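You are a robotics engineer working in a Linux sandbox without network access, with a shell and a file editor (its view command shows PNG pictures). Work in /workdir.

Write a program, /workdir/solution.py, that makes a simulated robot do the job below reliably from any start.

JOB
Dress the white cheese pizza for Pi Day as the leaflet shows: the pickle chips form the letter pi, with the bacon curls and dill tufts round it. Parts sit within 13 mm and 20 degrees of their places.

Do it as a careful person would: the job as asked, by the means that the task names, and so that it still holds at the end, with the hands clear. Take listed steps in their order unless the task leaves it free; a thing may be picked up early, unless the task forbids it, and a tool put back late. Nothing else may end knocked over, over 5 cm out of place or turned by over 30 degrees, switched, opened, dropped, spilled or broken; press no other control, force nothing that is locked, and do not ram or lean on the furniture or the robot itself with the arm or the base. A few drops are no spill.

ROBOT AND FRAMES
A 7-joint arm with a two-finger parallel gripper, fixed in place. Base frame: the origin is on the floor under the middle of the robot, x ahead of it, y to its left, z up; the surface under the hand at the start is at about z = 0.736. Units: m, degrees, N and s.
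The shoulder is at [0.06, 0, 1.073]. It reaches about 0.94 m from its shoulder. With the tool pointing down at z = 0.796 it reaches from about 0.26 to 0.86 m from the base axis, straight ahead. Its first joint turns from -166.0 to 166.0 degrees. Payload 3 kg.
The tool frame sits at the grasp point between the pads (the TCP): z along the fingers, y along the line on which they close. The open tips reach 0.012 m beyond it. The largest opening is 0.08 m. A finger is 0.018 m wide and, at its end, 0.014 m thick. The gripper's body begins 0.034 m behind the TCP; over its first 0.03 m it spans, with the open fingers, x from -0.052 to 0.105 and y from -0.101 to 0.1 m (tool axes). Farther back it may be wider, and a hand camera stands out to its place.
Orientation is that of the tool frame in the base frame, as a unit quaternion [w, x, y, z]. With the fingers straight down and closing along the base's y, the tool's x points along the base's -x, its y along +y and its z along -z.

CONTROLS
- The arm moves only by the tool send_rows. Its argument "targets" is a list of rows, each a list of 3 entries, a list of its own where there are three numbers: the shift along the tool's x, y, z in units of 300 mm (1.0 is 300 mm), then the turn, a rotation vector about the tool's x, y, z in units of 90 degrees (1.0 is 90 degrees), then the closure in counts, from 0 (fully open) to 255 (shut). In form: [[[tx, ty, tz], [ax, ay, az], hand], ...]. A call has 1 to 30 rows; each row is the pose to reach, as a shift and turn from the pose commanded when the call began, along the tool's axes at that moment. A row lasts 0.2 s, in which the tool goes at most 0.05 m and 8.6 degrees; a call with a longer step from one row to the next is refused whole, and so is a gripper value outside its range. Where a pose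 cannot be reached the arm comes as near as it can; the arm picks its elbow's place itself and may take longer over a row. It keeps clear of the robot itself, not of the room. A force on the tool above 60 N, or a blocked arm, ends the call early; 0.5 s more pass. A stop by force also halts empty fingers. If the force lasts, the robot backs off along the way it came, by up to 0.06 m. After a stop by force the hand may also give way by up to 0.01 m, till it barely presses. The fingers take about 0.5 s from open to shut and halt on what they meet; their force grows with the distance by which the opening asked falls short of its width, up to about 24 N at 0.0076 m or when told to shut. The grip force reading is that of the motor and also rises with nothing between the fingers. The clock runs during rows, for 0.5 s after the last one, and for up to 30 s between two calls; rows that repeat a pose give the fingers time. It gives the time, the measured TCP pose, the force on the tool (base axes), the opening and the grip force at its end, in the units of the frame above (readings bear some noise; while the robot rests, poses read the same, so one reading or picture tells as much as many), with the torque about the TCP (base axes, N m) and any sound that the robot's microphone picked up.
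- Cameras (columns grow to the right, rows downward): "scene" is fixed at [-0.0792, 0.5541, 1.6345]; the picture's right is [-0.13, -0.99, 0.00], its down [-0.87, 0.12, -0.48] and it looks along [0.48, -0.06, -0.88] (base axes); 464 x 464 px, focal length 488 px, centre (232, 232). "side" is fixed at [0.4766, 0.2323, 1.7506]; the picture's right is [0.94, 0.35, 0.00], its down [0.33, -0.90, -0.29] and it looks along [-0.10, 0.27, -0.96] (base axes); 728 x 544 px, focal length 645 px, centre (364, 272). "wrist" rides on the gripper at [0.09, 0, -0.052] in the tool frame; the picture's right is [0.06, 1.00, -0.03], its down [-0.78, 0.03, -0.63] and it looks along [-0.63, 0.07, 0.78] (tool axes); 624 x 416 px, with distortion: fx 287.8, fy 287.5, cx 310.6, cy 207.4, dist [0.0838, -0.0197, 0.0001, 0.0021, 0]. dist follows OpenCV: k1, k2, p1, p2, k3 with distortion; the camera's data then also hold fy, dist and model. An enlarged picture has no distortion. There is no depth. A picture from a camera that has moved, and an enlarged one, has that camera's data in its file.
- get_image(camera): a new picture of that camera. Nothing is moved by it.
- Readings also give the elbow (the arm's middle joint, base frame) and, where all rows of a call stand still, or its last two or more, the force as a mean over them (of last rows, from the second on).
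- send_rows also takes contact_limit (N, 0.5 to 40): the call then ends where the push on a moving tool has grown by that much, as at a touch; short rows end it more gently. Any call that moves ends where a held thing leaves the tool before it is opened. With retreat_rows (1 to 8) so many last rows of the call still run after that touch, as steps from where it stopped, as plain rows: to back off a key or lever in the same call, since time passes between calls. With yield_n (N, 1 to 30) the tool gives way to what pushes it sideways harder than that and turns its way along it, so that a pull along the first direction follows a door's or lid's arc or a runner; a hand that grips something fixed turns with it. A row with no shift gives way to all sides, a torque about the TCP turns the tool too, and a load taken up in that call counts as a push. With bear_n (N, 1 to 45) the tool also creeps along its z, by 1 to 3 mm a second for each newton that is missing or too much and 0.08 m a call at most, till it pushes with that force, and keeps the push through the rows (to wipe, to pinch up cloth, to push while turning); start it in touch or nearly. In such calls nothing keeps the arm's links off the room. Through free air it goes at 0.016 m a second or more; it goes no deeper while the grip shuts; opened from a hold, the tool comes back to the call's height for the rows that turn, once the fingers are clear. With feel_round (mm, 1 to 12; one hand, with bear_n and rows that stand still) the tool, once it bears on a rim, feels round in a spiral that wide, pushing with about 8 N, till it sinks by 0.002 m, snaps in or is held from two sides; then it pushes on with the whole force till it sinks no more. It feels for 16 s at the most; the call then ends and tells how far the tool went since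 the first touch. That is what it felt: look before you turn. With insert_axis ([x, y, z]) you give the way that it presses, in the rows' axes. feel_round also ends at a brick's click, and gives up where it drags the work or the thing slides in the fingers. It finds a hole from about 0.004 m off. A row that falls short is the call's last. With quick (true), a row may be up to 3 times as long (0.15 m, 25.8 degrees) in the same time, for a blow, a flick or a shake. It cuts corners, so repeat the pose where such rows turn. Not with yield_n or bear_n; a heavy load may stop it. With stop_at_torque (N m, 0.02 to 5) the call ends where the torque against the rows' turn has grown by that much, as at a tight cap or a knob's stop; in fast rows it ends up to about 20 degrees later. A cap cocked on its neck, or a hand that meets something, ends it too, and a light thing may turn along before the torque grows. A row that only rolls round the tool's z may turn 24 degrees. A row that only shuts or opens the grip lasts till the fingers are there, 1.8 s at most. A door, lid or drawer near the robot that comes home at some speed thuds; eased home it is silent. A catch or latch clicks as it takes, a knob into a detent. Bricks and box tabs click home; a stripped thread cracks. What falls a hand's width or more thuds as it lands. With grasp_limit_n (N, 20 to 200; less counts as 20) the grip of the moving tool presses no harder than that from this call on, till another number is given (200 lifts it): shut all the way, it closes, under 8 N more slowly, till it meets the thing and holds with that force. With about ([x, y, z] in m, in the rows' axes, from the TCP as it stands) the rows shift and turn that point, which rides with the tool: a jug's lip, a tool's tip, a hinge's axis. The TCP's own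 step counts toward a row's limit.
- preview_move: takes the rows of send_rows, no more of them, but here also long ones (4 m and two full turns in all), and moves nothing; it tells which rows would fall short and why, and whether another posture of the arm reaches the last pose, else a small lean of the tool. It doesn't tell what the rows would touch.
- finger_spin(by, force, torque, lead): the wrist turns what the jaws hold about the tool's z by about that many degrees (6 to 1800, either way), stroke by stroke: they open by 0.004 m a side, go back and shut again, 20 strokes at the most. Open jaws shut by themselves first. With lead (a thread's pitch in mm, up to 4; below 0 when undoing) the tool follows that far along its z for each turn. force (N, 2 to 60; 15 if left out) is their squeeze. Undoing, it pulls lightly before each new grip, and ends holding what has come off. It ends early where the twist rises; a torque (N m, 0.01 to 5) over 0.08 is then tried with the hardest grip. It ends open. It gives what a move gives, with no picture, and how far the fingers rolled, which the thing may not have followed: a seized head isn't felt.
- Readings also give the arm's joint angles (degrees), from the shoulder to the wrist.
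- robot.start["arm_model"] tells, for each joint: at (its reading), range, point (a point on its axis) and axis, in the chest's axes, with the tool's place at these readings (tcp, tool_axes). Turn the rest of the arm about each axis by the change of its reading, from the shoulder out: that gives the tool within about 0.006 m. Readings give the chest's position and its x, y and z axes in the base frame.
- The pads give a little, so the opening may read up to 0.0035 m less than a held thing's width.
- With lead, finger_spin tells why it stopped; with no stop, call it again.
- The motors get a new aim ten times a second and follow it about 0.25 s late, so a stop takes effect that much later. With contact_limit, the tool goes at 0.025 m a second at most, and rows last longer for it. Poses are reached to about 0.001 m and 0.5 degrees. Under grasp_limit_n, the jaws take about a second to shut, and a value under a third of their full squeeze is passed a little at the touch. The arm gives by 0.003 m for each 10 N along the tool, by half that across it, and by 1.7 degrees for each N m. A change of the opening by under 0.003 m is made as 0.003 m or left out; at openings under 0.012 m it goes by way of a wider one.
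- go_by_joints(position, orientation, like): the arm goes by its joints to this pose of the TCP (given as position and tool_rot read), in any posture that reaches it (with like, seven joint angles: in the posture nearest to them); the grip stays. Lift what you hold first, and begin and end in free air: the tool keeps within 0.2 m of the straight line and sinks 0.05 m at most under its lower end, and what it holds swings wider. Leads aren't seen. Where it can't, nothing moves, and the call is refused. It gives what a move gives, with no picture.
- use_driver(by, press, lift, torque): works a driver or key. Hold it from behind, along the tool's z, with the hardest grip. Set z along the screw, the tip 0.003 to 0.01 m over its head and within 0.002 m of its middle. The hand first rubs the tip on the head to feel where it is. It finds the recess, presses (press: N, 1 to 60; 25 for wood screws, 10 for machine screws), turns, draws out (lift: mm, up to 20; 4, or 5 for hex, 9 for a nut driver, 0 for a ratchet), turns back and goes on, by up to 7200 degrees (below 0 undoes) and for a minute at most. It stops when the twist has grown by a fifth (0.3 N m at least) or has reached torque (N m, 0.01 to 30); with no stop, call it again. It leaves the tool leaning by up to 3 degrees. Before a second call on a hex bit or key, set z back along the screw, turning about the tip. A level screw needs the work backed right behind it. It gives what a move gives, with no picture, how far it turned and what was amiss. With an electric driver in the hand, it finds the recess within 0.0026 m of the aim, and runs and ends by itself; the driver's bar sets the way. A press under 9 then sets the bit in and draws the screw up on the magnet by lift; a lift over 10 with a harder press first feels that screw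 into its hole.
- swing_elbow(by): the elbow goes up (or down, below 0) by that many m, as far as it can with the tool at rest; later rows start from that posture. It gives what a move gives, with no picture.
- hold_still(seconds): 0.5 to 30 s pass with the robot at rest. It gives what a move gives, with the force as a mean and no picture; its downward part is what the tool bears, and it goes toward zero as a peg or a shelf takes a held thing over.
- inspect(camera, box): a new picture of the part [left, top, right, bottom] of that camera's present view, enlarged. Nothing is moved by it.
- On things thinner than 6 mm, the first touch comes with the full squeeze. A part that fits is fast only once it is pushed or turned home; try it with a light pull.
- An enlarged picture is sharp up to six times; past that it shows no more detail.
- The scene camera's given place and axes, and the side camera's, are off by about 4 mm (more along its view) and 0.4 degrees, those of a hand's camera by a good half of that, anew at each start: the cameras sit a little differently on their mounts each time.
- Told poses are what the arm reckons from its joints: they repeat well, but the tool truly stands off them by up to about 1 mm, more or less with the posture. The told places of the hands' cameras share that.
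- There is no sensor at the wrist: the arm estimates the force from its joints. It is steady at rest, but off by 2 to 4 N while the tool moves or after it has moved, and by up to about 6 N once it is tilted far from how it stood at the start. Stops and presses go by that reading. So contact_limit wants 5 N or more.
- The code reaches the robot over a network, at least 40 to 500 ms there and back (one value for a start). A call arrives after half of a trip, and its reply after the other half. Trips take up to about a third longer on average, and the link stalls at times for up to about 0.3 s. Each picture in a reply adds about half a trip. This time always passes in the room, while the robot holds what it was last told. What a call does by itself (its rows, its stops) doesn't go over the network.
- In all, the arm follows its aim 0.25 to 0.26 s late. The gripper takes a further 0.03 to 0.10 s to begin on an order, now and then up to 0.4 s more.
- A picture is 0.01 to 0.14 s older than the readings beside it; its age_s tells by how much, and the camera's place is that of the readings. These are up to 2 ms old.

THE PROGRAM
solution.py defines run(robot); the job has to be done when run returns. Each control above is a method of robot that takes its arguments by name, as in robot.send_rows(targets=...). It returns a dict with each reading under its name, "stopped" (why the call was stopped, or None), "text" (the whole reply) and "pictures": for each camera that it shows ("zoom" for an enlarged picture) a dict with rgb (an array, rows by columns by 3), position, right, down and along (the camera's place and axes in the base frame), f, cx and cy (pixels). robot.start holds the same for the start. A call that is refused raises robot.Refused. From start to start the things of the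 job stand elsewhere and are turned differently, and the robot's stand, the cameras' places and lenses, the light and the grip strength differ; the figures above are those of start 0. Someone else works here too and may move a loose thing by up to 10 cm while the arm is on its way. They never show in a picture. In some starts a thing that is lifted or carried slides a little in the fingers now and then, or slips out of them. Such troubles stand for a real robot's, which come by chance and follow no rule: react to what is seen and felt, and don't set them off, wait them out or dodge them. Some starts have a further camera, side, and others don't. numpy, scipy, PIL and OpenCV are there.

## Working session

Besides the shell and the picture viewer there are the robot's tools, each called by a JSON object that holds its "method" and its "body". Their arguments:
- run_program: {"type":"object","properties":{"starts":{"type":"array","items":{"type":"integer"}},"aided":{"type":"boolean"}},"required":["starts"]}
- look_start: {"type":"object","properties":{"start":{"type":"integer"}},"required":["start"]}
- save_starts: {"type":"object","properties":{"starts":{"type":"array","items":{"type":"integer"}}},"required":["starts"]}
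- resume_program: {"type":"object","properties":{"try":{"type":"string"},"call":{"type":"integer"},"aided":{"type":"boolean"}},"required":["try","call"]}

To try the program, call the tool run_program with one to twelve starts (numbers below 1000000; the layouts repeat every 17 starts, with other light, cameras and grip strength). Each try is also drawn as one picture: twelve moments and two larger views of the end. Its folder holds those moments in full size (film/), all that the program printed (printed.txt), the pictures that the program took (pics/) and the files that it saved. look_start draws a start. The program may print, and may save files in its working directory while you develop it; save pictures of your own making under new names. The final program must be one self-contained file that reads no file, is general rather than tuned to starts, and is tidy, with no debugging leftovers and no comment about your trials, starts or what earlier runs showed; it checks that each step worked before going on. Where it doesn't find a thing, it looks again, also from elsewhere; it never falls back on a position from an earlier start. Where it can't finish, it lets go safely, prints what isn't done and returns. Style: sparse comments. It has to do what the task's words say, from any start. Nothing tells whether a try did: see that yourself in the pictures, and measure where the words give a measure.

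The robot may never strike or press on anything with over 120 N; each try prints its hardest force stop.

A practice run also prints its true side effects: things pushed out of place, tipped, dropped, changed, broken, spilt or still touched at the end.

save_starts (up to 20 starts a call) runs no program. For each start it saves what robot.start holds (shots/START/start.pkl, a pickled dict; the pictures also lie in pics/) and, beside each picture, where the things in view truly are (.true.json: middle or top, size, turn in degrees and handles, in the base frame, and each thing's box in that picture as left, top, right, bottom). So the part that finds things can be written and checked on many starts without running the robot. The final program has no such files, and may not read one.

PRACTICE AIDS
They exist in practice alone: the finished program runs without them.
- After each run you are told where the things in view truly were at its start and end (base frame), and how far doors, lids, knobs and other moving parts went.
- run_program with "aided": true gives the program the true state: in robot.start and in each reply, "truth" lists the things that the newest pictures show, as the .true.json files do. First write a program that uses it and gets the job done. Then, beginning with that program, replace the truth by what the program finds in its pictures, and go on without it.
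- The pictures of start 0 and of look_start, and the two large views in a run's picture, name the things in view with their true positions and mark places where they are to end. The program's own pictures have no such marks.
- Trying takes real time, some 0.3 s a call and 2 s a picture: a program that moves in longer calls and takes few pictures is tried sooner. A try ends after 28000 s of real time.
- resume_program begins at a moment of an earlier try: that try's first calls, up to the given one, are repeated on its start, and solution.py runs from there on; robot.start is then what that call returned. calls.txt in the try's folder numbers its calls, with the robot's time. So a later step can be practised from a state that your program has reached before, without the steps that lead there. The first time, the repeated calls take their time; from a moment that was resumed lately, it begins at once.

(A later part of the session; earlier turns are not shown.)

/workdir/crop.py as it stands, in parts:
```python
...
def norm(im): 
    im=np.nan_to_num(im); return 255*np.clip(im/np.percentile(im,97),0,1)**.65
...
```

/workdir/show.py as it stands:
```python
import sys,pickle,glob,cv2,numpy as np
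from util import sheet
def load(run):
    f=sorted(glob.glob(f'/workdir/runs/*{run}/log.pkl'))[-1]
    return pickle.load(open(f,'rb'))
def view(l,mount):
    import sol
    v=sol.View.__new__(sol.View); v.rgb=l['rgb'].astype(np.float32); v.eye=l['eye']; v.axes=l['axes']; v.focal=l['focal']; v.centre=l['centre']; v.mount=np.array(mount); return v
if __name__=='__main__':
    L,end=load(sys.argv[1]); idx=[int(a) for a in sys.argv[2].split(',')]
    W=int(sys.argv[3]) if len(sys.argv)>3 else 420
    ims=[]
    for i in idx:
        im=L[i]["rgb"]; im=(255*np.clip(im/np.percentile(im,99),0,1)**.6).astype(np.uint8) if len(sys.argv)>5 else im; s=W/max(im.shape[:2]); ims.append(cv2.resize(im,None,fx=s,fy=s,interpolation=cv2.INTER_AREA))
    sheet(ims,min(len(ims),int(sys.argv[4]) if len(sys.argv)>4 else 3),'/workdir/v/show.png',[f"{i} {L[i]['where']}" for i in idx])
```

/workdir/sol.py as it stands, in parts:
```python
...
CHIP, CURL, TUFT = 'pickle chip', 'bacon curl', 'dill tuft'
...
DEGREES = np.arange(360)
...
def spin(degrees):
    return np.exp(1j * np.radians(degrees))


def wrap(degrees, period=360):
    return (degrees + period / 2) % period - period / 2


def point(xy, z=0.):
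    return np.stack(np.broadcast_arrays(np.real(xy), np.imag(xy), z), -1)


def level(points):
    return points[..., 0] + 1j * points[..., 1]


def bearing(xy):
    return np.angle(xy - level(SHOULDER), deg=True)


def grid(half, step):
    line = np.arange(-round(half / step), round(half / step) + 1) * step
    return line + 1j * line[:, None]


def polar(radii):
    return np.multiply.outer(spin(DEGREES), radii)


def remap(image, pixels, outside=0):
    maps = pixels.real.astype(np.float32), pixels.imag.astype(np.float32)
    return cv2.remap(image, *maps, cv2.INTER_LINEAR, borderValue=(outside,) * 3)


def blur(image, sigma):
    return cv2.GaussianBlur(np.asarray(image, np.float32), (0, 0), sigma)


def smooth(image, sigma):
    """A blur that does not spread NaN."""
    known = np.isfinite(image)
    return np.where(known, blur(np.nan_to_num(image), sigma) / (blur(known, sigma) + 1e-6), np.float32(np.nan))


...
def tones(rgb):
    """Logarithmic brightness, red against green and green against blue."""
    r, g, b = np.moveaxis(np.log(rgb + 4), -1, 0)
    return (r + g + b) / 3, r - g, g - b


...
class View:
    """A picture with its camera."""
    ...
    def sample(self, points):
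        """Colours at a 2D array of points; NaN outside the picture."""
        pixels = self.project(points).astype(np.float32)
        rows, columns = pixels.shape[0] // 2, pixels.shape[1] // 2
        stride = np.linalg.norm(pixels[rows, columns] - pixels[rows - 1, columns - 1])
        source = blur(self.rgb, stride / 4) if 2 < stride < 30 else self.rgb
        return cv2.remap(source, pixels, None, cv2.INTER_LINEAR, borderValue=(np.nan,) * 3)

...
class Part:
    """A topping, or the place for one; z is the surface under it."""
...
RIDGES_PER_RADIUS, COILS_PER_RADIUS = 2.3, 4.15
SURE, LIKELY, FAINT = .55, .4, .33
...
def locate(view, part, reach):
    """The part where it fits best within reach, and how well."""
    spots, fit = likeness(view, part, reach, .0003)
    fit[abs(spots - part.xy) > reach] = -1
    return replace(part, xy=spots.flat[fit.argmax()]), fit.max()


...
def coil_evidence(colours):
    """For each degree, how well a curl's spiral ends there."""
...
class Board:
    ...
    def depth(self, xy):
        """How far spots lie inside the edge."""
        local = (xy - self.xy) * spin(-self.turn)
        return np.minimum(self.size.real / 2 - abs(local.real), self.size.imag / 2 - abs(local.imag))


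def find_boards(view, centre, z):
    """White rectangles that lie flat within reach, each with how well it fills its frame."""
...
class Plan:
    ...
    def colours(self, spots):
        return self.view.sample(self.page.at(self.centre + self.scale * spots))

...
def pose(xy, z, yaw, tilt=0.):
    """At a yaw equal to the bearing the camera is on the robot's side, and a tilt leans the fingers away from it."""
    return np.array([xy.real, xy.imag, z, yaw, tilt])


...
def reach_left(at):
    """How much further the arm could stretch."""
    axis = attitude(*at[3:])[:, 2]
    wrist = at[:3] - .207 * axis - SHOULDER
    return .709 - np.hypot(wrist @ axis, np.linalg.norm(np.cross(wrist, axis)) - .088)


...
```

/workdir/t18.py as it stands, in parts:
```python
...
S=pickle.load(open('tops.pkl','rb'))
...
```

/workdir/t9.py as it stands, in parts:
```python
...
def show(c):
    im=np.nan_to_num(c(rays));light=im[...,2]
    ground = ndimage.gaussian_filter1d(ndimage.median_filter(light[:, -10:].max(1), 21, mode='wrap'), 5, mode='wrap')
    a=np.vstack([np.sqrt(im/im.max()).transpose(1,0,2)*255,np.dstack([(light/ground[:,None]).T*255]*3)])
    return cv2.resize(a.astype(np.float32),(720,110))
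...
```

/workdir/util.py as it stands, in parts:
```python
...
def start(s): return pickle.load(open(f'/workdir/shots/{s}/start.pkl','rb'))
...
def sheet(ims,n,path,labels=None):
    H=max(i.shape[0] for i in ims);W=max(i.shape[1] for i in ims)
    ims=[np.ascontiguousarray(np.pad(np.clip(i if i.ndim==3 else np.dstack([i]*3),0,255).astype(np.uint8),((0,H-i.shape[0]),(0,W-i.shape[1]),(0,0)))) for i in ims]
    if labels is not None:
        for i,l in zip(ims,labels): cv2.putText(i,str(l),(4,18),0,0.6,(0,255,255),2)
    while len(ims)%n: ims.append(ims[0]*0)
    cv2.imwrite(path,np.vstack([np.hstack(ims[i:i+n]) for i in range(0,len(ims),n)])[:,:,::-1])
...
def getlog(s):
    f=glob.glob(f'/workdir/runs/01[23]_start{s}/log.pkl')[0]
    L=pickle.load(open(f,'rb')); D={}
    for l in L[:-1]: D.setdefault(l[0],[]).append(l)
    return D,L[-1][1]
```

View /workdir/v/show.png

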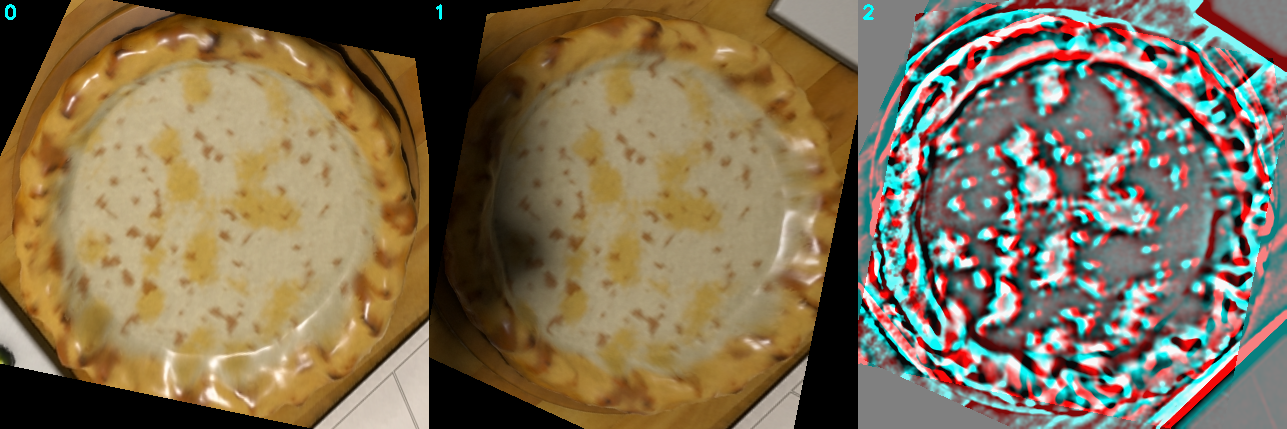

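```bash
cd /workdir && cat > t26.py <<'EOF'
import glob,sys,numpy as np
from sol import *
from show import load,view
L,e=load(sys.argv[1]); out=[]
for i,l in enumerate(L[:int(sys.argv[2])]):
    if l['where'] in ('calibrate','survey','review','measure_pizza') or i<34 and l['where']=='pick':
        v=view(l,e['mount']); d=[]
        for x in l['truth'] or []:
            if x['name']==CHIP:
                p=Part(CHIP,complex(*x['centre'][:2]),x['foot_top_z'][0],e['places'][0]['radius']); s,q=locate(v,p,.012)
                if q>SURE: d.append((s.xy-p.xy)*spin(-l['pose'][3]))
        if len(d)>2: out.append(f"{i}{l['where'][:3]} y{l['pose'][3]:.0f} {np.mean(d)*1e3:.1f}")
print(' | '.join(out))
EOF
python t26.py 041_start48 135; echo; python t26.py 041_start46 100; sed -n 28,44p runs/041_start48/calls.txt | cut -c1-150; ls runs/041_start48/pics | head -3; grep -ho '"age_s": [0-9.]*' runs/041_start48/pics/*.json | head -20 | tr '\n' ' '
```

```text
3mea y141 -0.1+0.0j | 5sur y50 -0.3+3.4j | 6sur y50 -0.2+3.7j | 8cal y75 -0.1+0.2j | 9cal y-15 -0.2+0.5j | 10cal y75 -0.5-0.0j | 11cal y245 0.1-0.9j | 12cal y165 -0.4+0.5j | 15mea y141 -0.1+1.0j | 17sur y50 -0.6+3.1j | 18sur y50 -0.5+3.3j | 24pic y102 -0.0-1.1j | 28pic y111 0.2-0.8j | 32pic y103 0.6-0.9j | 72mea y140 0.1-0.9j | 73mea y140 -0.2-0.9j | 74sur y50 -0.0+2.7j | 76sur y50 0.2+2.6j | 77rev y1 -1.6+0.7j | 78rev y50 0.0+0.1j | 79rev y100 -0.3-1.0j | 98mea y140 -0.2-1.4j | 99mea y140 -0.5-1.5j | 100sur y50 -0.1+2.2j | 102sur y50 0.3+2.3j | 103rev y0 -1.5+0.8j | 104rev y51 0.1-0.1j | 105rev y100 0.0-0.8j | 125mea y140 -0.2-1.7j | 126mea y140 -0.5-1.8j | 127sur y46 0.5+2.3j | 129sur y46 1.3+2.5j | 130rev y-4 -1.5+0.5j | 131rev y46 0.3-0.2j | 132rev y96 0.2-0.9j

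3mea y139 2.1+1.3j | 5sur y48 -0.0+2.1j | 6sur y48 -0.3+2.2j | 8cal y77 0.6+0.6j | 9cal y-13 -0.5+0.3j | 10cal y77 0.4+0.6j | 11cal y247 0.1-0.8j | 12cal y167 0.9-0.2j | 15mea y138 2.6+1.7j | 17sur y48 0.4+2.2j | 18sur y48 0.2+2.2j | 20pic y140 0.9-0.7j | 24pic y184 0.8-0.9j | 32pic y152 0.9-0.5j | 75mea y139 1.4-0.6j | 76mea y139 1.2-0.4j | 77sur y49 0.9+1.6j | 79sur y49 1.3+1.5j | 80rev y-1 -0.6+0.7j | 81rev y49 0.8+0.7j | 82rev y98 1.6+0.1j | 98mea y139 1.7-0.7j | 99mea y139 1.4-0.4j
28 59.8 s send_rows
29 63.0 s send_rows
30 65.6 s send_rows
31 71.3 s send_rows
32 71.7 s inspect
33 75.3 s send_rows
34 75.7 s inspect
35 80.9 s send_rows
36 81.3 s inspect
37 82.0 s inspect
38 86.3 s send_rows
39 92.2 s go_by_joints
40 93.7 s send_rows
41 94.1 s inspect
42 94.6 s inspect
43 95.2 s inspect
44 101.4 s send_rows
000_scene.json
000_scene.png
000_side.json
"age_s": 0.098 "age_s": 0.107 "age_s": 0.033 "age_s": 0.034 "age_s": 0.03 "age_s": 0.03 "age_s": 0.024 "age_s": 0.038 "age_s": 0.035 "age_s": 0.031 "age_s": 0.03 "age_s": 0.047 "age_s": 0.044 "age_s": 0.028 "age_s": 0.021 "age_s": 0.049 "age_s": 0.025 "age_s": 0.049 "age_s": 0.017 "age_s": 0.03 
```

```bash
cd /workdir && python - <<'EOF'
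import re,glob,numpy as np
from sol import *
for f in sorted(glob.glob('runs/03[23]*/trace.txt')+glob.glob('runs/04[01]*/trace.txt')):
    t=open(f).read()
    C=[(complex(float(m[1]),float(m[2])),m[3],m[4],m.end()) for m in re.finditer(r'> carry  <tuft ([\d.]+),([\d.]+) z\S+ t(\d+)> <.*?> (.*) drop',t)]
    if not C: continue
    xy,tu,w,i=max(C,key=lambda c:abs(c[0]-.06)); q=re.search(r'set_hand.* q(\[.*?\])',t[i:])[1]
    print(f[5:16],f'dist {abs(xy-.06):.3f} side {(int(tu)+47-bearing(xy)-90)%180+90:.0f}',w,' '.join(q.split()))
print([(t,round(max(d for d in np.arange(.6,1,.002) if reach_left(pose(.06+d+0j,.76,s,t))>0),3).item()) for s,t in ((0,0),(0,7),(0,13),(0,18),(180,-13),(180,-23),(180,-38),(200,-28),(200,-38))])
EOF
for s in 44 45 46 47 50; do echo $s; python tr.py 041_start$s | grep "NO\|LEFT\|c[0-9][0-9]\.\|TOUCH.*V\|C tuft" | grep -v find_pizza | cut -c1-150; done
```

```text
032_start33 dist 0.797 side 168 c2.8 y21>46 tilt7 [32 69 -7 58 7 47 4]
033_start34 dist 0.804 side 202 c9.4 y54>49 tilt7 [ 35 71 -8 53 13 51 -28]
033_start35 dist 0.723 side 167 c1.7 y190>134 tilt0 [ 11 55 12 81 -13 46 -163]
033_start37 dist 0.845 side 188 c13.1 y207>251 tilt-18 [ 16 77 18 46 -22 42 -174]
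033_start38 dist 0.803 side 195 c4.7 y41>-44 tilt7 [ 31 72 -24 54 31 53 -34]
033_start39 dist 0.848 side 160 c7.6 y186>213 tilt-23 [ 19 76 11 51 -29 34 -145]
040_start35 dist 0.723 side 167 c2.0 y190>134 tilt0 [ 18 54 3 81 -3 45 -168]
040_start40 dist 0.724 side 181 c0.6 y18>-3 tilt0 [ 26 55 -12 80 13 47 -9]
040_start41 dist 0.842 side 187 c7.0 y210>201 tilt-18 [ 15 78 26 48 -33 41 -171]
041_start42 dist 0.755 side 182 c2.5 y31>-26 tilt0 [28 62 -3 67 4 52 -8]
041_start43 dist 0.853 side 201 c50.1 y182>79 tilt-23 [ 14 78 14 45 -31 38 -146]
041_start44 dist 0.864 side 183 c10.8 y199>126 tilt-28 [ 7 78 18 50 -27 27 -172]
041_start45 dist 0.785 side 161 c1.3 y10>25 tilt0 [ 31 72 -15 50 16 59 8]
041_start46 dist 0.734 side 162 c2.1 y6>56 tilt0 [ 36 58 -16 76 18 48 9]
041_start47 dist 0.769 side 180 c0.5 y21>14 tilt0 [ 30 67 -17 60 19 55 -10]
041_start48 dist 0.852 side 164 c8.8 y192>177 tilt-23 [ 19 78 15 47 -31 36 -150]
041_start49 dist 0.829 side 170 c5.0 y11>43 tilt13 [ 27 75 -12 48 11 45 7]
041_start50 dist 0.796 side 168 c3.1 y21>46 tilt7 [ 39 70 -21 58 24 49 -3]
[(0, 0.788), (7, 0.81), (13, 0.828), (18, 0.842), (-13, 0.828), (-23, 0.852), (-38, 0.874), (-28, 0.858), (-38, 0.872)]
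44
C tuft .789,.171 t164 > .630,.446 c5.1 y31>127 drop5 @460s V113:.86/1 f22.3 V114:.21/12 V116:.71/9
C tuft .837,.211 t115 > .621,.362 c6.9 y-23>122 tilt7 @484s V119:.87/1 f17.0 V120:.06/11 V122:.85/2
C tuft .885,.257 t333 > .463,.434 c10.8 y199>126 tilt-28 drop5 @512s V125:.88/0 #368feel:TOUCH #370feel:TOUCH f22.0 V126:.31/3 V128:.86/0
45
C tuft .664,.257 t149 > .461,.581 c6.7 y17>201 drop4 @459s V110:.88/1 f6.1 V111:.11/12 V113:.79/2
C tuft .719,.284 t100 > .537,.545 c5.3 y145>18 drop4 @487s V116:.87/1 f6.2 V117:.09/10 V119:.82/1
C tuft .777,.318 t318 > .422,.425 c1.3 y10>25 @513s V122:.87/1 f6.0 V123:.18/5 V125:.86/1
46
C chip .190,.806 t72 > .584,.270 c11.7 y71>17 tilt13 @314s V68:.69/1 f2.5 V69:.09/11 V70:.72/1
C tuft .617,.242 t150 > .453,.564 c6.4 y197>56 drop4 @541s V140:.88/1 f20.0 V141:.11/11 V143:.85/1
C tuft .672,.270 t102 > .529,.579 c4.7 y142>49 drop4 @566s V146:.88/1 f19.9 V147:.13/4 V149:.82/2
C tuft .729,.302 t319 > .511,.428 c2.1 y6>56 @591s V152:.87/0 f20.3 V153:.06/12 V155:.86/0
47
C chip .293,.513 t129 > .556,.337 c4.2 y76>92 @78s V20:.82/0 #48set_hand:LEFT V21:.12/10 V23:.75/9
C chip .556,.344 t2 > .556,.337 c4.4 y129>92 @108s V27:.65/3 #69set_hand:LEFT V28:.17/10 V30:.65/9
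C chip .555,.326 t169 > .556,.341 c15.4 y99>75 @133s V34:.78/3 f1.7 V35:.33/4 V37:.69/1
C tuft .694,.174 t163 > .550,.515 c5.6 y29>191 drop5 @516s V130:.87/0 f15.4 V131:.11/4 V133:.80/3
C tuft .740,.210 t114 > .623,.467 c4.8 y155>6 drop5 @542s V136:.86/1 f12.5 V137:.16/12 V139:.80/1
C tuft .786,.253 t332 > .488,.357 c0.5 y21>14 @568s V142:.86/0 f16.2 V143:.22/7 V145:.83/3
50
C tuft .657,.276 t159 > .471,.589 c6.1 y27>221 drop5 @539s V115:.88/0 f8.9 V116:.07/12 V118:.77/2
C tuft .713,.316 t110 > .553,.582 c4.4 y152>35 drop5 @570s V121:.86/1 f7.2 V122:.08/8 V124:.82/1
C tuft .769,.362 t328 > .489,.427 c3.1 y21>46 tilt7 @599s V127:.86/1 f9.9 #372go:LEFT V128:.85/9 PICK-NO CARRY-NO
C tuft .760,.360 t338 > .489,.427 c0.9 y29>44 @648s V143:.86/1 f12.4 V144:.23/9 V146:.85/3
```

```bash
cd /workdir && python - <<'EOF'
import util,numpy as np
from sol import *
print([(s+17,round(float(max(abs(complex(level(l[4]))-.06) for l in util.getlog(s)[0]['down'])),3)) for s in range(17,33)])
EOF
grep -A8 "carry  <tuft 0.885" runs/041_start44/trace.txt | cut -c1-130; grep -h "out of reach" runs/041_start43/trace.txt | head -2 | cut -c1-260
```

```text
[(34, 0.76), (35, 0.728), (36, 0.748), (37, 0.739), (38, 0.754), (39, 0.756), (40, 0.719), (41, 0.751), (42, 0.753), (43, 0.761), (44, 0.748), (45, 0.756), (46, 0.735), (47, 0.724), (48, 0.718), (49, 0.76)]
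> carry  <tuft 0.8852,0.2575 z0.7497 t333> <tuft 0.4631,0.4344 z0.7706 t260> c10.8 y199>126 tilt-28 drop5 @512s
    locate[pick] V125 fit 0.88 off 0.3-0.3j
    #368 feel w33.1/33.3 f0.0 F[-0. -2.  1.] q[   8   78   18   49  -26   27 -172] ODD ["stopped in row 6: the force on the tool c
    #370 feel w33.1/33.3 f0.1 F[ 0. -2.  2.] q[   7   78   18   50  -27   27 -172] ODD ["stopped in row 4: the force on the tool c
  lower  [  0.8806   0.2555   0.762  199.3334 -28.    ] -> True
    #371 set_hand w22.0/20.1 f22.0 F[ 0. -1.  2.] q[   7   78   18   50  -27   27 -172]  
    locate[pick] V126 fit 0.31 off 1.8-2.4j
  pick  <tuft 0.8852,0.2575 z0.7497 t333> 199.3334 -28 -> True
  pizza_stayed  V127 0.4631+0.4344j -> True
    #405 go w79.8/80.0 f0.0 F[-0. -0.  1.] q[  20   81   20   26  -25   61 -161] ODD ['out of reach, approached as far as the arm can: row 9 (row 9: the arm is stretched; short by 0.035 m and 6.0 degrees)']
    #406 go w79.8/80.0 f0.0 F[-0.  0.  0.] q[  20   81   20   25  -25   62 -162] ODD ['out of reach, approached as far as the arm can: row 1 (row 1: the arm is stretched; short by 0.034 m and 6.0 degrees)']
```

```bash
cd /workdir && python - <<'EOF'
import glob,json,pickle,numpy as np
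from sol import *
out={}
for d in glob.glob('shots/*/start.pkl'):
    s=int(d.split('/')[1]); S=pickle.load(open(d,'rb')); v=View(S['pictures']['scene'])
    T=[]
    for f in glob.glob(f'shots/{s}/pics/*scene*.true.json'):
        j=json.load(open(f)); T+=j if isinstance(j,list) else j.get('things',[])
    c=[x for x in T if x['name']==CURL]
    if not c: continue
    m=np.mean([complex(*x['centre'][:2]) for x in c]); z=c[0]['centre'][2]-.007
    B=[(f,b) for f,b in find_boards(v,m,z) if b.depth(m)>0]
    if not B: continue
    b=max(B,key=lambda i:i[0]*abs(i[1].size)**.1)[1]
    far=max(abs(b.xy+spin(b.turn)*complex(i*(b.size.real/2-.03),k*(b.size.imag/2-.03))-.06) for i in (-1,1) for k in (-1,1))
    out.setdefault(s%17,[]).append(f'{s}:{far:.3f}')
for k in sorted(out): print(k,sorted(out[k],key=lambda x:int(x.split(':')[0])))
EOF
```

```text
0 ['0:0.821', '17:0.808', '34:0.833', '51:0.825']
1 ['1:0.738', '35:0.739', '52:0.733']
2 ['2:0.853', '19:0.871', '36:0.852', '53:0.848']
3 ['3:0.858', '20:0.852', '37:0.863', '54:0.850']
4 ['4:0.788', '21:0.791', '38:0.816', '55:0.807']
5 ['5:0.856', '22:0.853', '39:0.851', '56:0.848']
6 ['6:0.740', '23:0.731', '40:0.730']
7 ['7:0.849', '24:0.846', '41:0.831']
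8 ['8:0.773', '25:0.760', '42:0.765']
9 ['9:0.872', '26:0.860', '43:0.863']
10 ['10:0.880', '27:0.877', '44:0.862']
11 ['11:0.782', '28:0.789', '45:0.806']
12 ['12:0.733', '29:0.738', '46:0.736']
13 ['13:0.781', '30:0.776', '47:0.775']
14 ['31:0.866', '48:0.861']
15 ['15:0.840', '32:0.836', '49:0.839']
16 ['16:0.811', '33:0.811', '50:0.806']
```

```bash
cd /workdir && python tr.py 041_start48 | sed -n '58,88p' | cut -c1-150; python tr.py 041_start46 | sed -n '14,21p' | cut -c1-150;  python tr.py 041_start44 | grep -A8 "^review" | sed -n '1,12p' | cut -c1-150
```

```text
examine  <curl .619,.454 tNone> @908s V177:.83/3
examine  <tuft .617,.538 t330> @911s V178:.87/4
examine  <tuft .497,.438 t327> @914s V179:.87/1
examine  <tuft .547,.577 t331> @917s V180:.80/3
C chip .250,.561 t48 > .559,.420 c4.7 y181>100 @920s V181:.87/0 f1.6 V182:.10/10 V184:.81/4
C chip .212,.589 t152 > .540,.445 c2.1 y149>145 @943s V185:.85/1 V186:.13/5 V188:.80/3
C chip .180,.623 t60 > .554,.471 c0.6 y149>56 @968s V189:.87/1 f1.6 V190:.12/12 V192:.84/3
review  @993s measure_pizza V194 <pizza 0.5426,0.5012 z0.7566 R0.1399 t327.0> survey parts [13, 3, 3] unknown 0 boards 2
examine  <curl .586,.565 t326> @1014s V201:.85/3
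examine  <curl .462,.512 t326> @1018s V202:.83/2
examine  <curl .619,.454 t322> @1021s V203:.84/3
examine  <tuft .617,.538 t330> @1024s V204:.87/3
examine  <tuft .497,.438 t327> @1027s V205:.87/1
examine  <tuft .547,.576 t331> @1030s V206:.81/3
review  @1032s measure_pizza V208 <pizza 0.5426,0.5009 z0.7566 R0.1399 t327.0> survey parts [13, 3, 3] unknown 1 boards 2
examine  <curl .586,.565 t326> @1054s V215:.85/3
examine  <curl .462,.512 t327> @1059s V216:.84/3
examine  <curl .619,.454 tNone> @1061s V217:.84/3
examine  <tuft .617,.538 t330> @1064s V218:.88/4
examine  <tuft .497,.438 t327> @1067s V219:.88/1
examine  <tuft .547,.576 t331> @1070s V220:.81/3
review  @1072s measure_pizza V222 <pizza 0.5426,0.5012 z0.7566 R0.1399 t327.0> survey parts [13, 3, 3] unknown 1 boards 2 #617stand_back:
examine  <curl .586,.565 t326> @1097s V229:.86/3
examine  <curl .462,.512 t327> @1101s V230:.83/3
examine  <curl .619,.454 tNone> @1104s V231:.85/3
examine  <tuft .617,.538 t330> @1107s V232:.88/4
examine  <tuft .496,.438 t327> @1110s V233:.88/1
examine  <tuft .547,.577 t331> @1112s V234:.80/5
review  @1115s measure_pizza V236 <pizza 0.5421,0.5008 z0.7566 R0.1399 t327.0> survey parts [13, 3, 3] unknown 2 boards 2 #644stand_back:
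examine  <curl .586,.565 t327> @1141s V243:.85/3
examine  <curl .462,.512 t327> @1145s V244:.85/2
C chip .190,.806 t72 > .584,.270 c11.7 y71>17 tilt13 @314s V68:.69/1 f2.5 V69:.09/11 V70:.72/1
C chip .583,.270 t18 > .529,.487 c0.6 y109>100 @336s V71:.79/1 f1.4 V72:.08/10 V74:.50/1
review  @355s measure_pizza V76 <pizza 0.5011,0.5018 z0.7730 R0.1388 t9.0> survey parts [13, 3, 3] unknown 6 boards 2
examine  <curl .593,.311 tNone> @371s V83:.86/2
C curl .593,.309 t75 > .579,.497 c2.6 y48>-18 @373s V84:.83/1 f18.1 V85:.07/12 V87:.82/1
examine  <curl .630,.326 tNone> @392s V88:.82/2
C curl .631,.324 t93 > .441,.457 c0.7 y84>-0 @395s V89:.84/2 f14.0 V90:.06/5 V92:.73/1
examine  <curl .669,.348 tNone> @413s V93:.86/2
review  @336s measure_pizza V76 <pizza 0.5476,0.4173 z0.7706 R0.1540 t260.0> survey parts [13, 3, 3] unknown 6 boards 2 #242stand_back:
examine  <curl .760,.200 tNone> @354s V83:.87/2
C curl .758,.199 t250 > .510,.338 c1.5 y86>96 @357s V84:.85/1 f20.2 V85:.05/4 V87:.85/1
examine  <curl .802,.237 tNone> @374s V88:.88/2
C curl .800,.237 t203 > .632,.402 c0.4 y88>145 @376s V89:.82/1 f22.5 V90:.08/9 V92:.76/1
examine  <curl .852,.313 tNone> @394s V93:.88/2
C curl .851,.312 t243 > .735,.215 c8.4 y184>180 tilt-23 @396s V94:.86/1 f22.9 V95:.05/10 V96:.86/2
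C curl .735,.214 t239 > .523,.496 c0.1 y60>80 @414s V97:.86/2 f20.1 V98:.05/10 V100:.83/1
review  @434s measure_pizza V102 <pizza 0.5479,0.4173 z0.7706 R0.1540 t260.0> survey parts [13, 3, 3] unknown 3 boards 2
examine  <curl .633,.402 t260> @450s V109:.81/2
examine  <curl .511,.337 t260> @453s V110:.85/0
examine  <curl .523,.495 t260> @455s V111:.83/2
```

```bash
cd /workdir && python tr.py 041_start46 | sed -n '22,36p' | grep "^C\|^review" | cut -c1-150; python tr.py 041_start50 | grep "^C" | sed -n '12,18p' | cut -c1-150; python - <<'EOF'
# did any listed part move while not handled?
import glob,numpy as np
from sol import *
from show import load
for f in sorted(glob.glob('runs/03[23]*/log.pkl')+glob.glob('runs/04[01]*/log.pkl')):
    r=f.split('/')[1]; L,e=load(r)
    T0=[complex(*x['centre'][:2]) for x in e['truth0']]
    P=[l['loc']['part']['xy'] for l in L if l['where']=='pick']
    miss=[round(float(min(abs(t-p) for p in P))*1e3) for t in T0]
    if max(miss)>3: print(r,miss)
EOF
```

```text
C curl .670,.346 t329 > .489,.578 c0.2 y68>108 @417s V94:.82/2 f14.6 V95:.06/7 V97:.75/1
review  @435s measure_pizza V99 <pizza 0.5008,0.5015 z0.7730 R0.1393 t9.0> survey parts [13, 3, 3] unknown 3 boards 2
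C curl .441,.459 t323 > .440,.457 c3.8 y-4>42 drop5 @457s V109:.73/1 f13.4 V110:.25/12 V112:.77/1
review  @477s measure_pizza V114 <pizza 0.5005,0.5021 z0.7730 R0.1388 t9.0> survey parts [13, 3, 3] unknown 3 boards 2
C curl .440,.457 t59 > .440,.458 c3.7 y184>134 drop5 @499s V124:.78/3 f13.5 V125:.26/7 V127:.76/1
review  @516s measure_pizza V129 <pizza 0.5008,0.5021 z0.7730 R0.1388 t9.0> survey parts [13, 3, 3] unknown 3 boards 2
C chip .152,.734 t86 > .474,.526 c0.8 y177>84 @338s V64:.80/1 f1.6 V65:.14/9 V67:.42/1
C chip .318,.701 t23 > .531,.519 c0.3 y112>82 @373s V71:.73/0 f2.5 V72:.15/11 V74:.45/1
C curl .623,.307 t3 > .580,.478 c1.3 y15>5 @415s V84:.85/1 f11.2 V85:.08/10 V87:.82/1
C curl .661,.347 t308 > .426,.482 c0.3 y112>157 @441s V89:.80/2 f10.6 V90:.11/8 V92:.76/1
C curl .732,.418 tNone > .610,.315 c1.4 y78>76 tilt7 @466s V95:.79/1 f10.5 V96:.07/12 V97:.72/2
C curl .611,.314 t5 > .512,.593 c0.1 y92>80 @489s V99:.75/3 f10.9 V100:.07/7 V102:.76/2
C tuft .657,.276 t159 > .471,.589 c6.1 y27>221 drop5 @539s V115:.88/0 f8.9 V116:.07/12 V118:.77/2
```

```bash
cd /workdir && cat > t27.py <<'EOF'
import glob,pickle,os,sys,numpy as np
from sol import *
from show import load,view
from util import sheet
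if not os.path.exists('curls.pkl'):
    S=[]
    for f in sorted(glob.glob('runs/03[23]*/log.pkl')+glob.glob('runs/04*/log.pkl')):
        r=f.split('/')[1]
        if r in('033_start35','033_start40'): continue
        L,e=load(r); n=0
        for i,l in enumerate(L):
            if l['where']=='examine' and l['loc']['part']['kind']==CURL and n<22 and l['truth']:
                v=view(l,e['mount']); p,q=locate(v,Part(**l['loc']['part']),.012)
                tr=[x for x in l['truth'] if abs(complex(*x['centre'][:2])-p.xy)<.008]
                if q>.5 and tr: n+=1; S.append((r,i,v.sample(point(p.xy+p.radius*grid(2,.02),p.z+p.height*.9)),tr[0]['yaw']))
    pickle.dump(S,open('curls.pkl','wb'))
S=pickle.load(open('curls.pkl','rb'))
def col(im): return lambda g: remap(im,(g+2+2j)/.02,np.nan)
if __name__=='__main__':
    R=np.array([(lambda e,m:(e.argmax()-y,e.max(),m.max()))(coil_evidence(col(im)),coil_evidence(lambda s:col(im)(s.conj()))) for r,i,im,y in S])
    off=np.angle(spin(R[:,0]).mean(),deg=True); err=wrap(R[:,0]-off); print(len(S),off,np.percentile(abs(err),[50,90,97]))
    bad=[k for k in range(len(S)) if abs(err[k])>7 or R[k,1]<max(.54,R[k,2]+.1)]
    print([(S[k][0][-2:],S[k][1],int(err[k]),round(float(R[k,1]),2)) for k in bad])
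    from crop import norm
    K=bad[:15]+[0,30,60]
    sheet([norm(col(S[k][2])(grid(1.5,.015)*spin(S[k][3]))) for k in K],6,'v/show.png',[f'{S[k][0][-2:]}:{S[k][1]} {err[k]:.0f}' for k in K])
EOF
python t27.py
```

```text
256 108.3823368374266 [0.61766316 1.61766316 2.61766316]
[('34', 102, -2, 0.52), ('46', 107, -49, 0.73), ('49', 83, 0, 0.49), ('50', 93, -1, 0.53), ('50', 94, -1, 0.51)]
```

View /workdir/v/show.png

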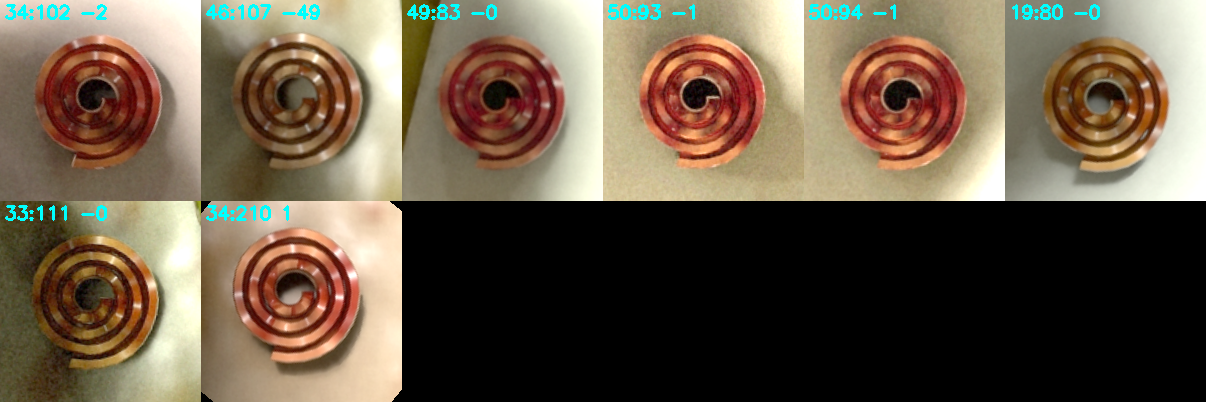

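```bash
cd /workdir && cat > t28.py <<'EOF'
from t27 import *
def base(colours):
    spots = grid(.9, .02)
    red = np.log(colours(grid(1.2, .02))[..., 0] + 4)
    detail = np.nan_to_num(smooth(red, 1) - smooth(red, 6))
    spiral = spin(360 * COILS_PER_RADIUS * (1.02 - abs(spots))) * np.sign(-spots) * (abs(abs(spots) - .57) < .25)
    fits = fftconvolve(detail / (blur(abs(detail), 6) + .01), spiral, 'valid') / abs(spiral).sum()
    best = abs(fits).argmax()
    return grid(.3, .02).flat[best], fits.flat[best]
B=[base(col(s[2])) for s in S]; M=[abs(base(lambda g:col(s[2])(g.conj()))[1]) for s in S]
ph=wrap(np.array([np.angle(b[1],deg=True)-s[3]-108.4 for b,s in zip(B,S)])); print('phase',np.percentile(ph,[0,5,50,95,100]).round(),'fit',np.percentile([abs(b[1]) for b in B],[0,5,50]).round(2),'mirror',np.percentile(M,[50,100]).round(2))
D=lambda x,s=2:-ndimage.gaussian_filter1d(np.nan_to_num(x),s,order=1,mode='wrap')
def ev(C,m,f,mode,p=6):
    light,red,yellow=tones(C(m+polar(np.linspace(.88,1.06,12))).mean(1))
    a=np.maximum(D(red+.5*yellow),0)
    e=np.sqrt(D(light,1.5)**2+4*D(red,1.5)**2+D(yellow,1.5)**2)
    il,ir,iy=tones(C(m+polar(np.linspace(.17,.3,8))).mean(1))
    inner=np.roll(np.sqrt(D(il,6)**2+D(ir,6)**2),108)
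    g=np.log(C(m+polar(np.linspace(.98,1.12,8)))+4); rim=np.linalg.norm(np.diff(g,axis=1),axis=2).sum(1)
    x={'a':a,'red':np.maximum(D(red),0),'e':e,'ae':np.sqrt(a*e),'inner':inner,'ai':a*inner,'aei':np.sqrt(a*e)*inner,'ri':np.maximum(D(red),0)*inner}[mode]
    return x*np.maximum((np.sign(f)*spin(-DEGREES-np.median(ph))).real,0)**p
for mode,p in (('a',6),('a',12),('red',6),('e',6),('ae',6),('inner',6),('ai',6),('aei',6),('ri',6)):
    R=[]
    for (m,f),s in zip(B,S):
        e=ev(col(s[2]),m,f,mode,p); d=abs(wrap(DEGREES-s[3]-108.4)); R.append((wrap(e.argmax()-s[3]-108.4),e[d<6].max()/(e[d>12].max()+1e-12)))
    R=np.array(R); print(mode,p,np.median(R[:,0]).round(),np.percentile(abs(R[:,0]),[90,99,100]).round(),np.percentile(R[:,1],[0,1,5,50]).round(2))
EOF
python t28.py
```

```text
phase [-27. -16.  -1.   8.  10.] fit [0.49 0.62 0.73] mirror [0.38 0.41]
a 6 -0.0 [ 2.  3. 49.] [ 0.44  1.55  2.5  12.15]
a 12 -0.0 [ 2.  3. 11.] [ 0.73  1.35  3.24 17.46]
red 6 -0.0 [ 2.  3. 49.] [ 0.35  1.49  3.33 17.41]
e 6 -0.0 [1. 2. 3.] [1.11 1.53 2.26 6.1 ]
ae 6 -0.0 [ 1.  2. 49.] [ 0.61  1.79  2.83 11.55]
inner 6 1.0 [ 5. 19. 24.] [0.66 0.86 1.   2.49]
ai 6 1.0 [2. 3. 4.] [ 1.28  2.8   6.4  31.6 ]
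aei 6 -0.0 [1. 2. 4.] [ 1.19  3.    6.74 28.73]
ri 6 1.0 [ 2.  2. 21.] [ 0.73  2.79  8.12 44.25]
```

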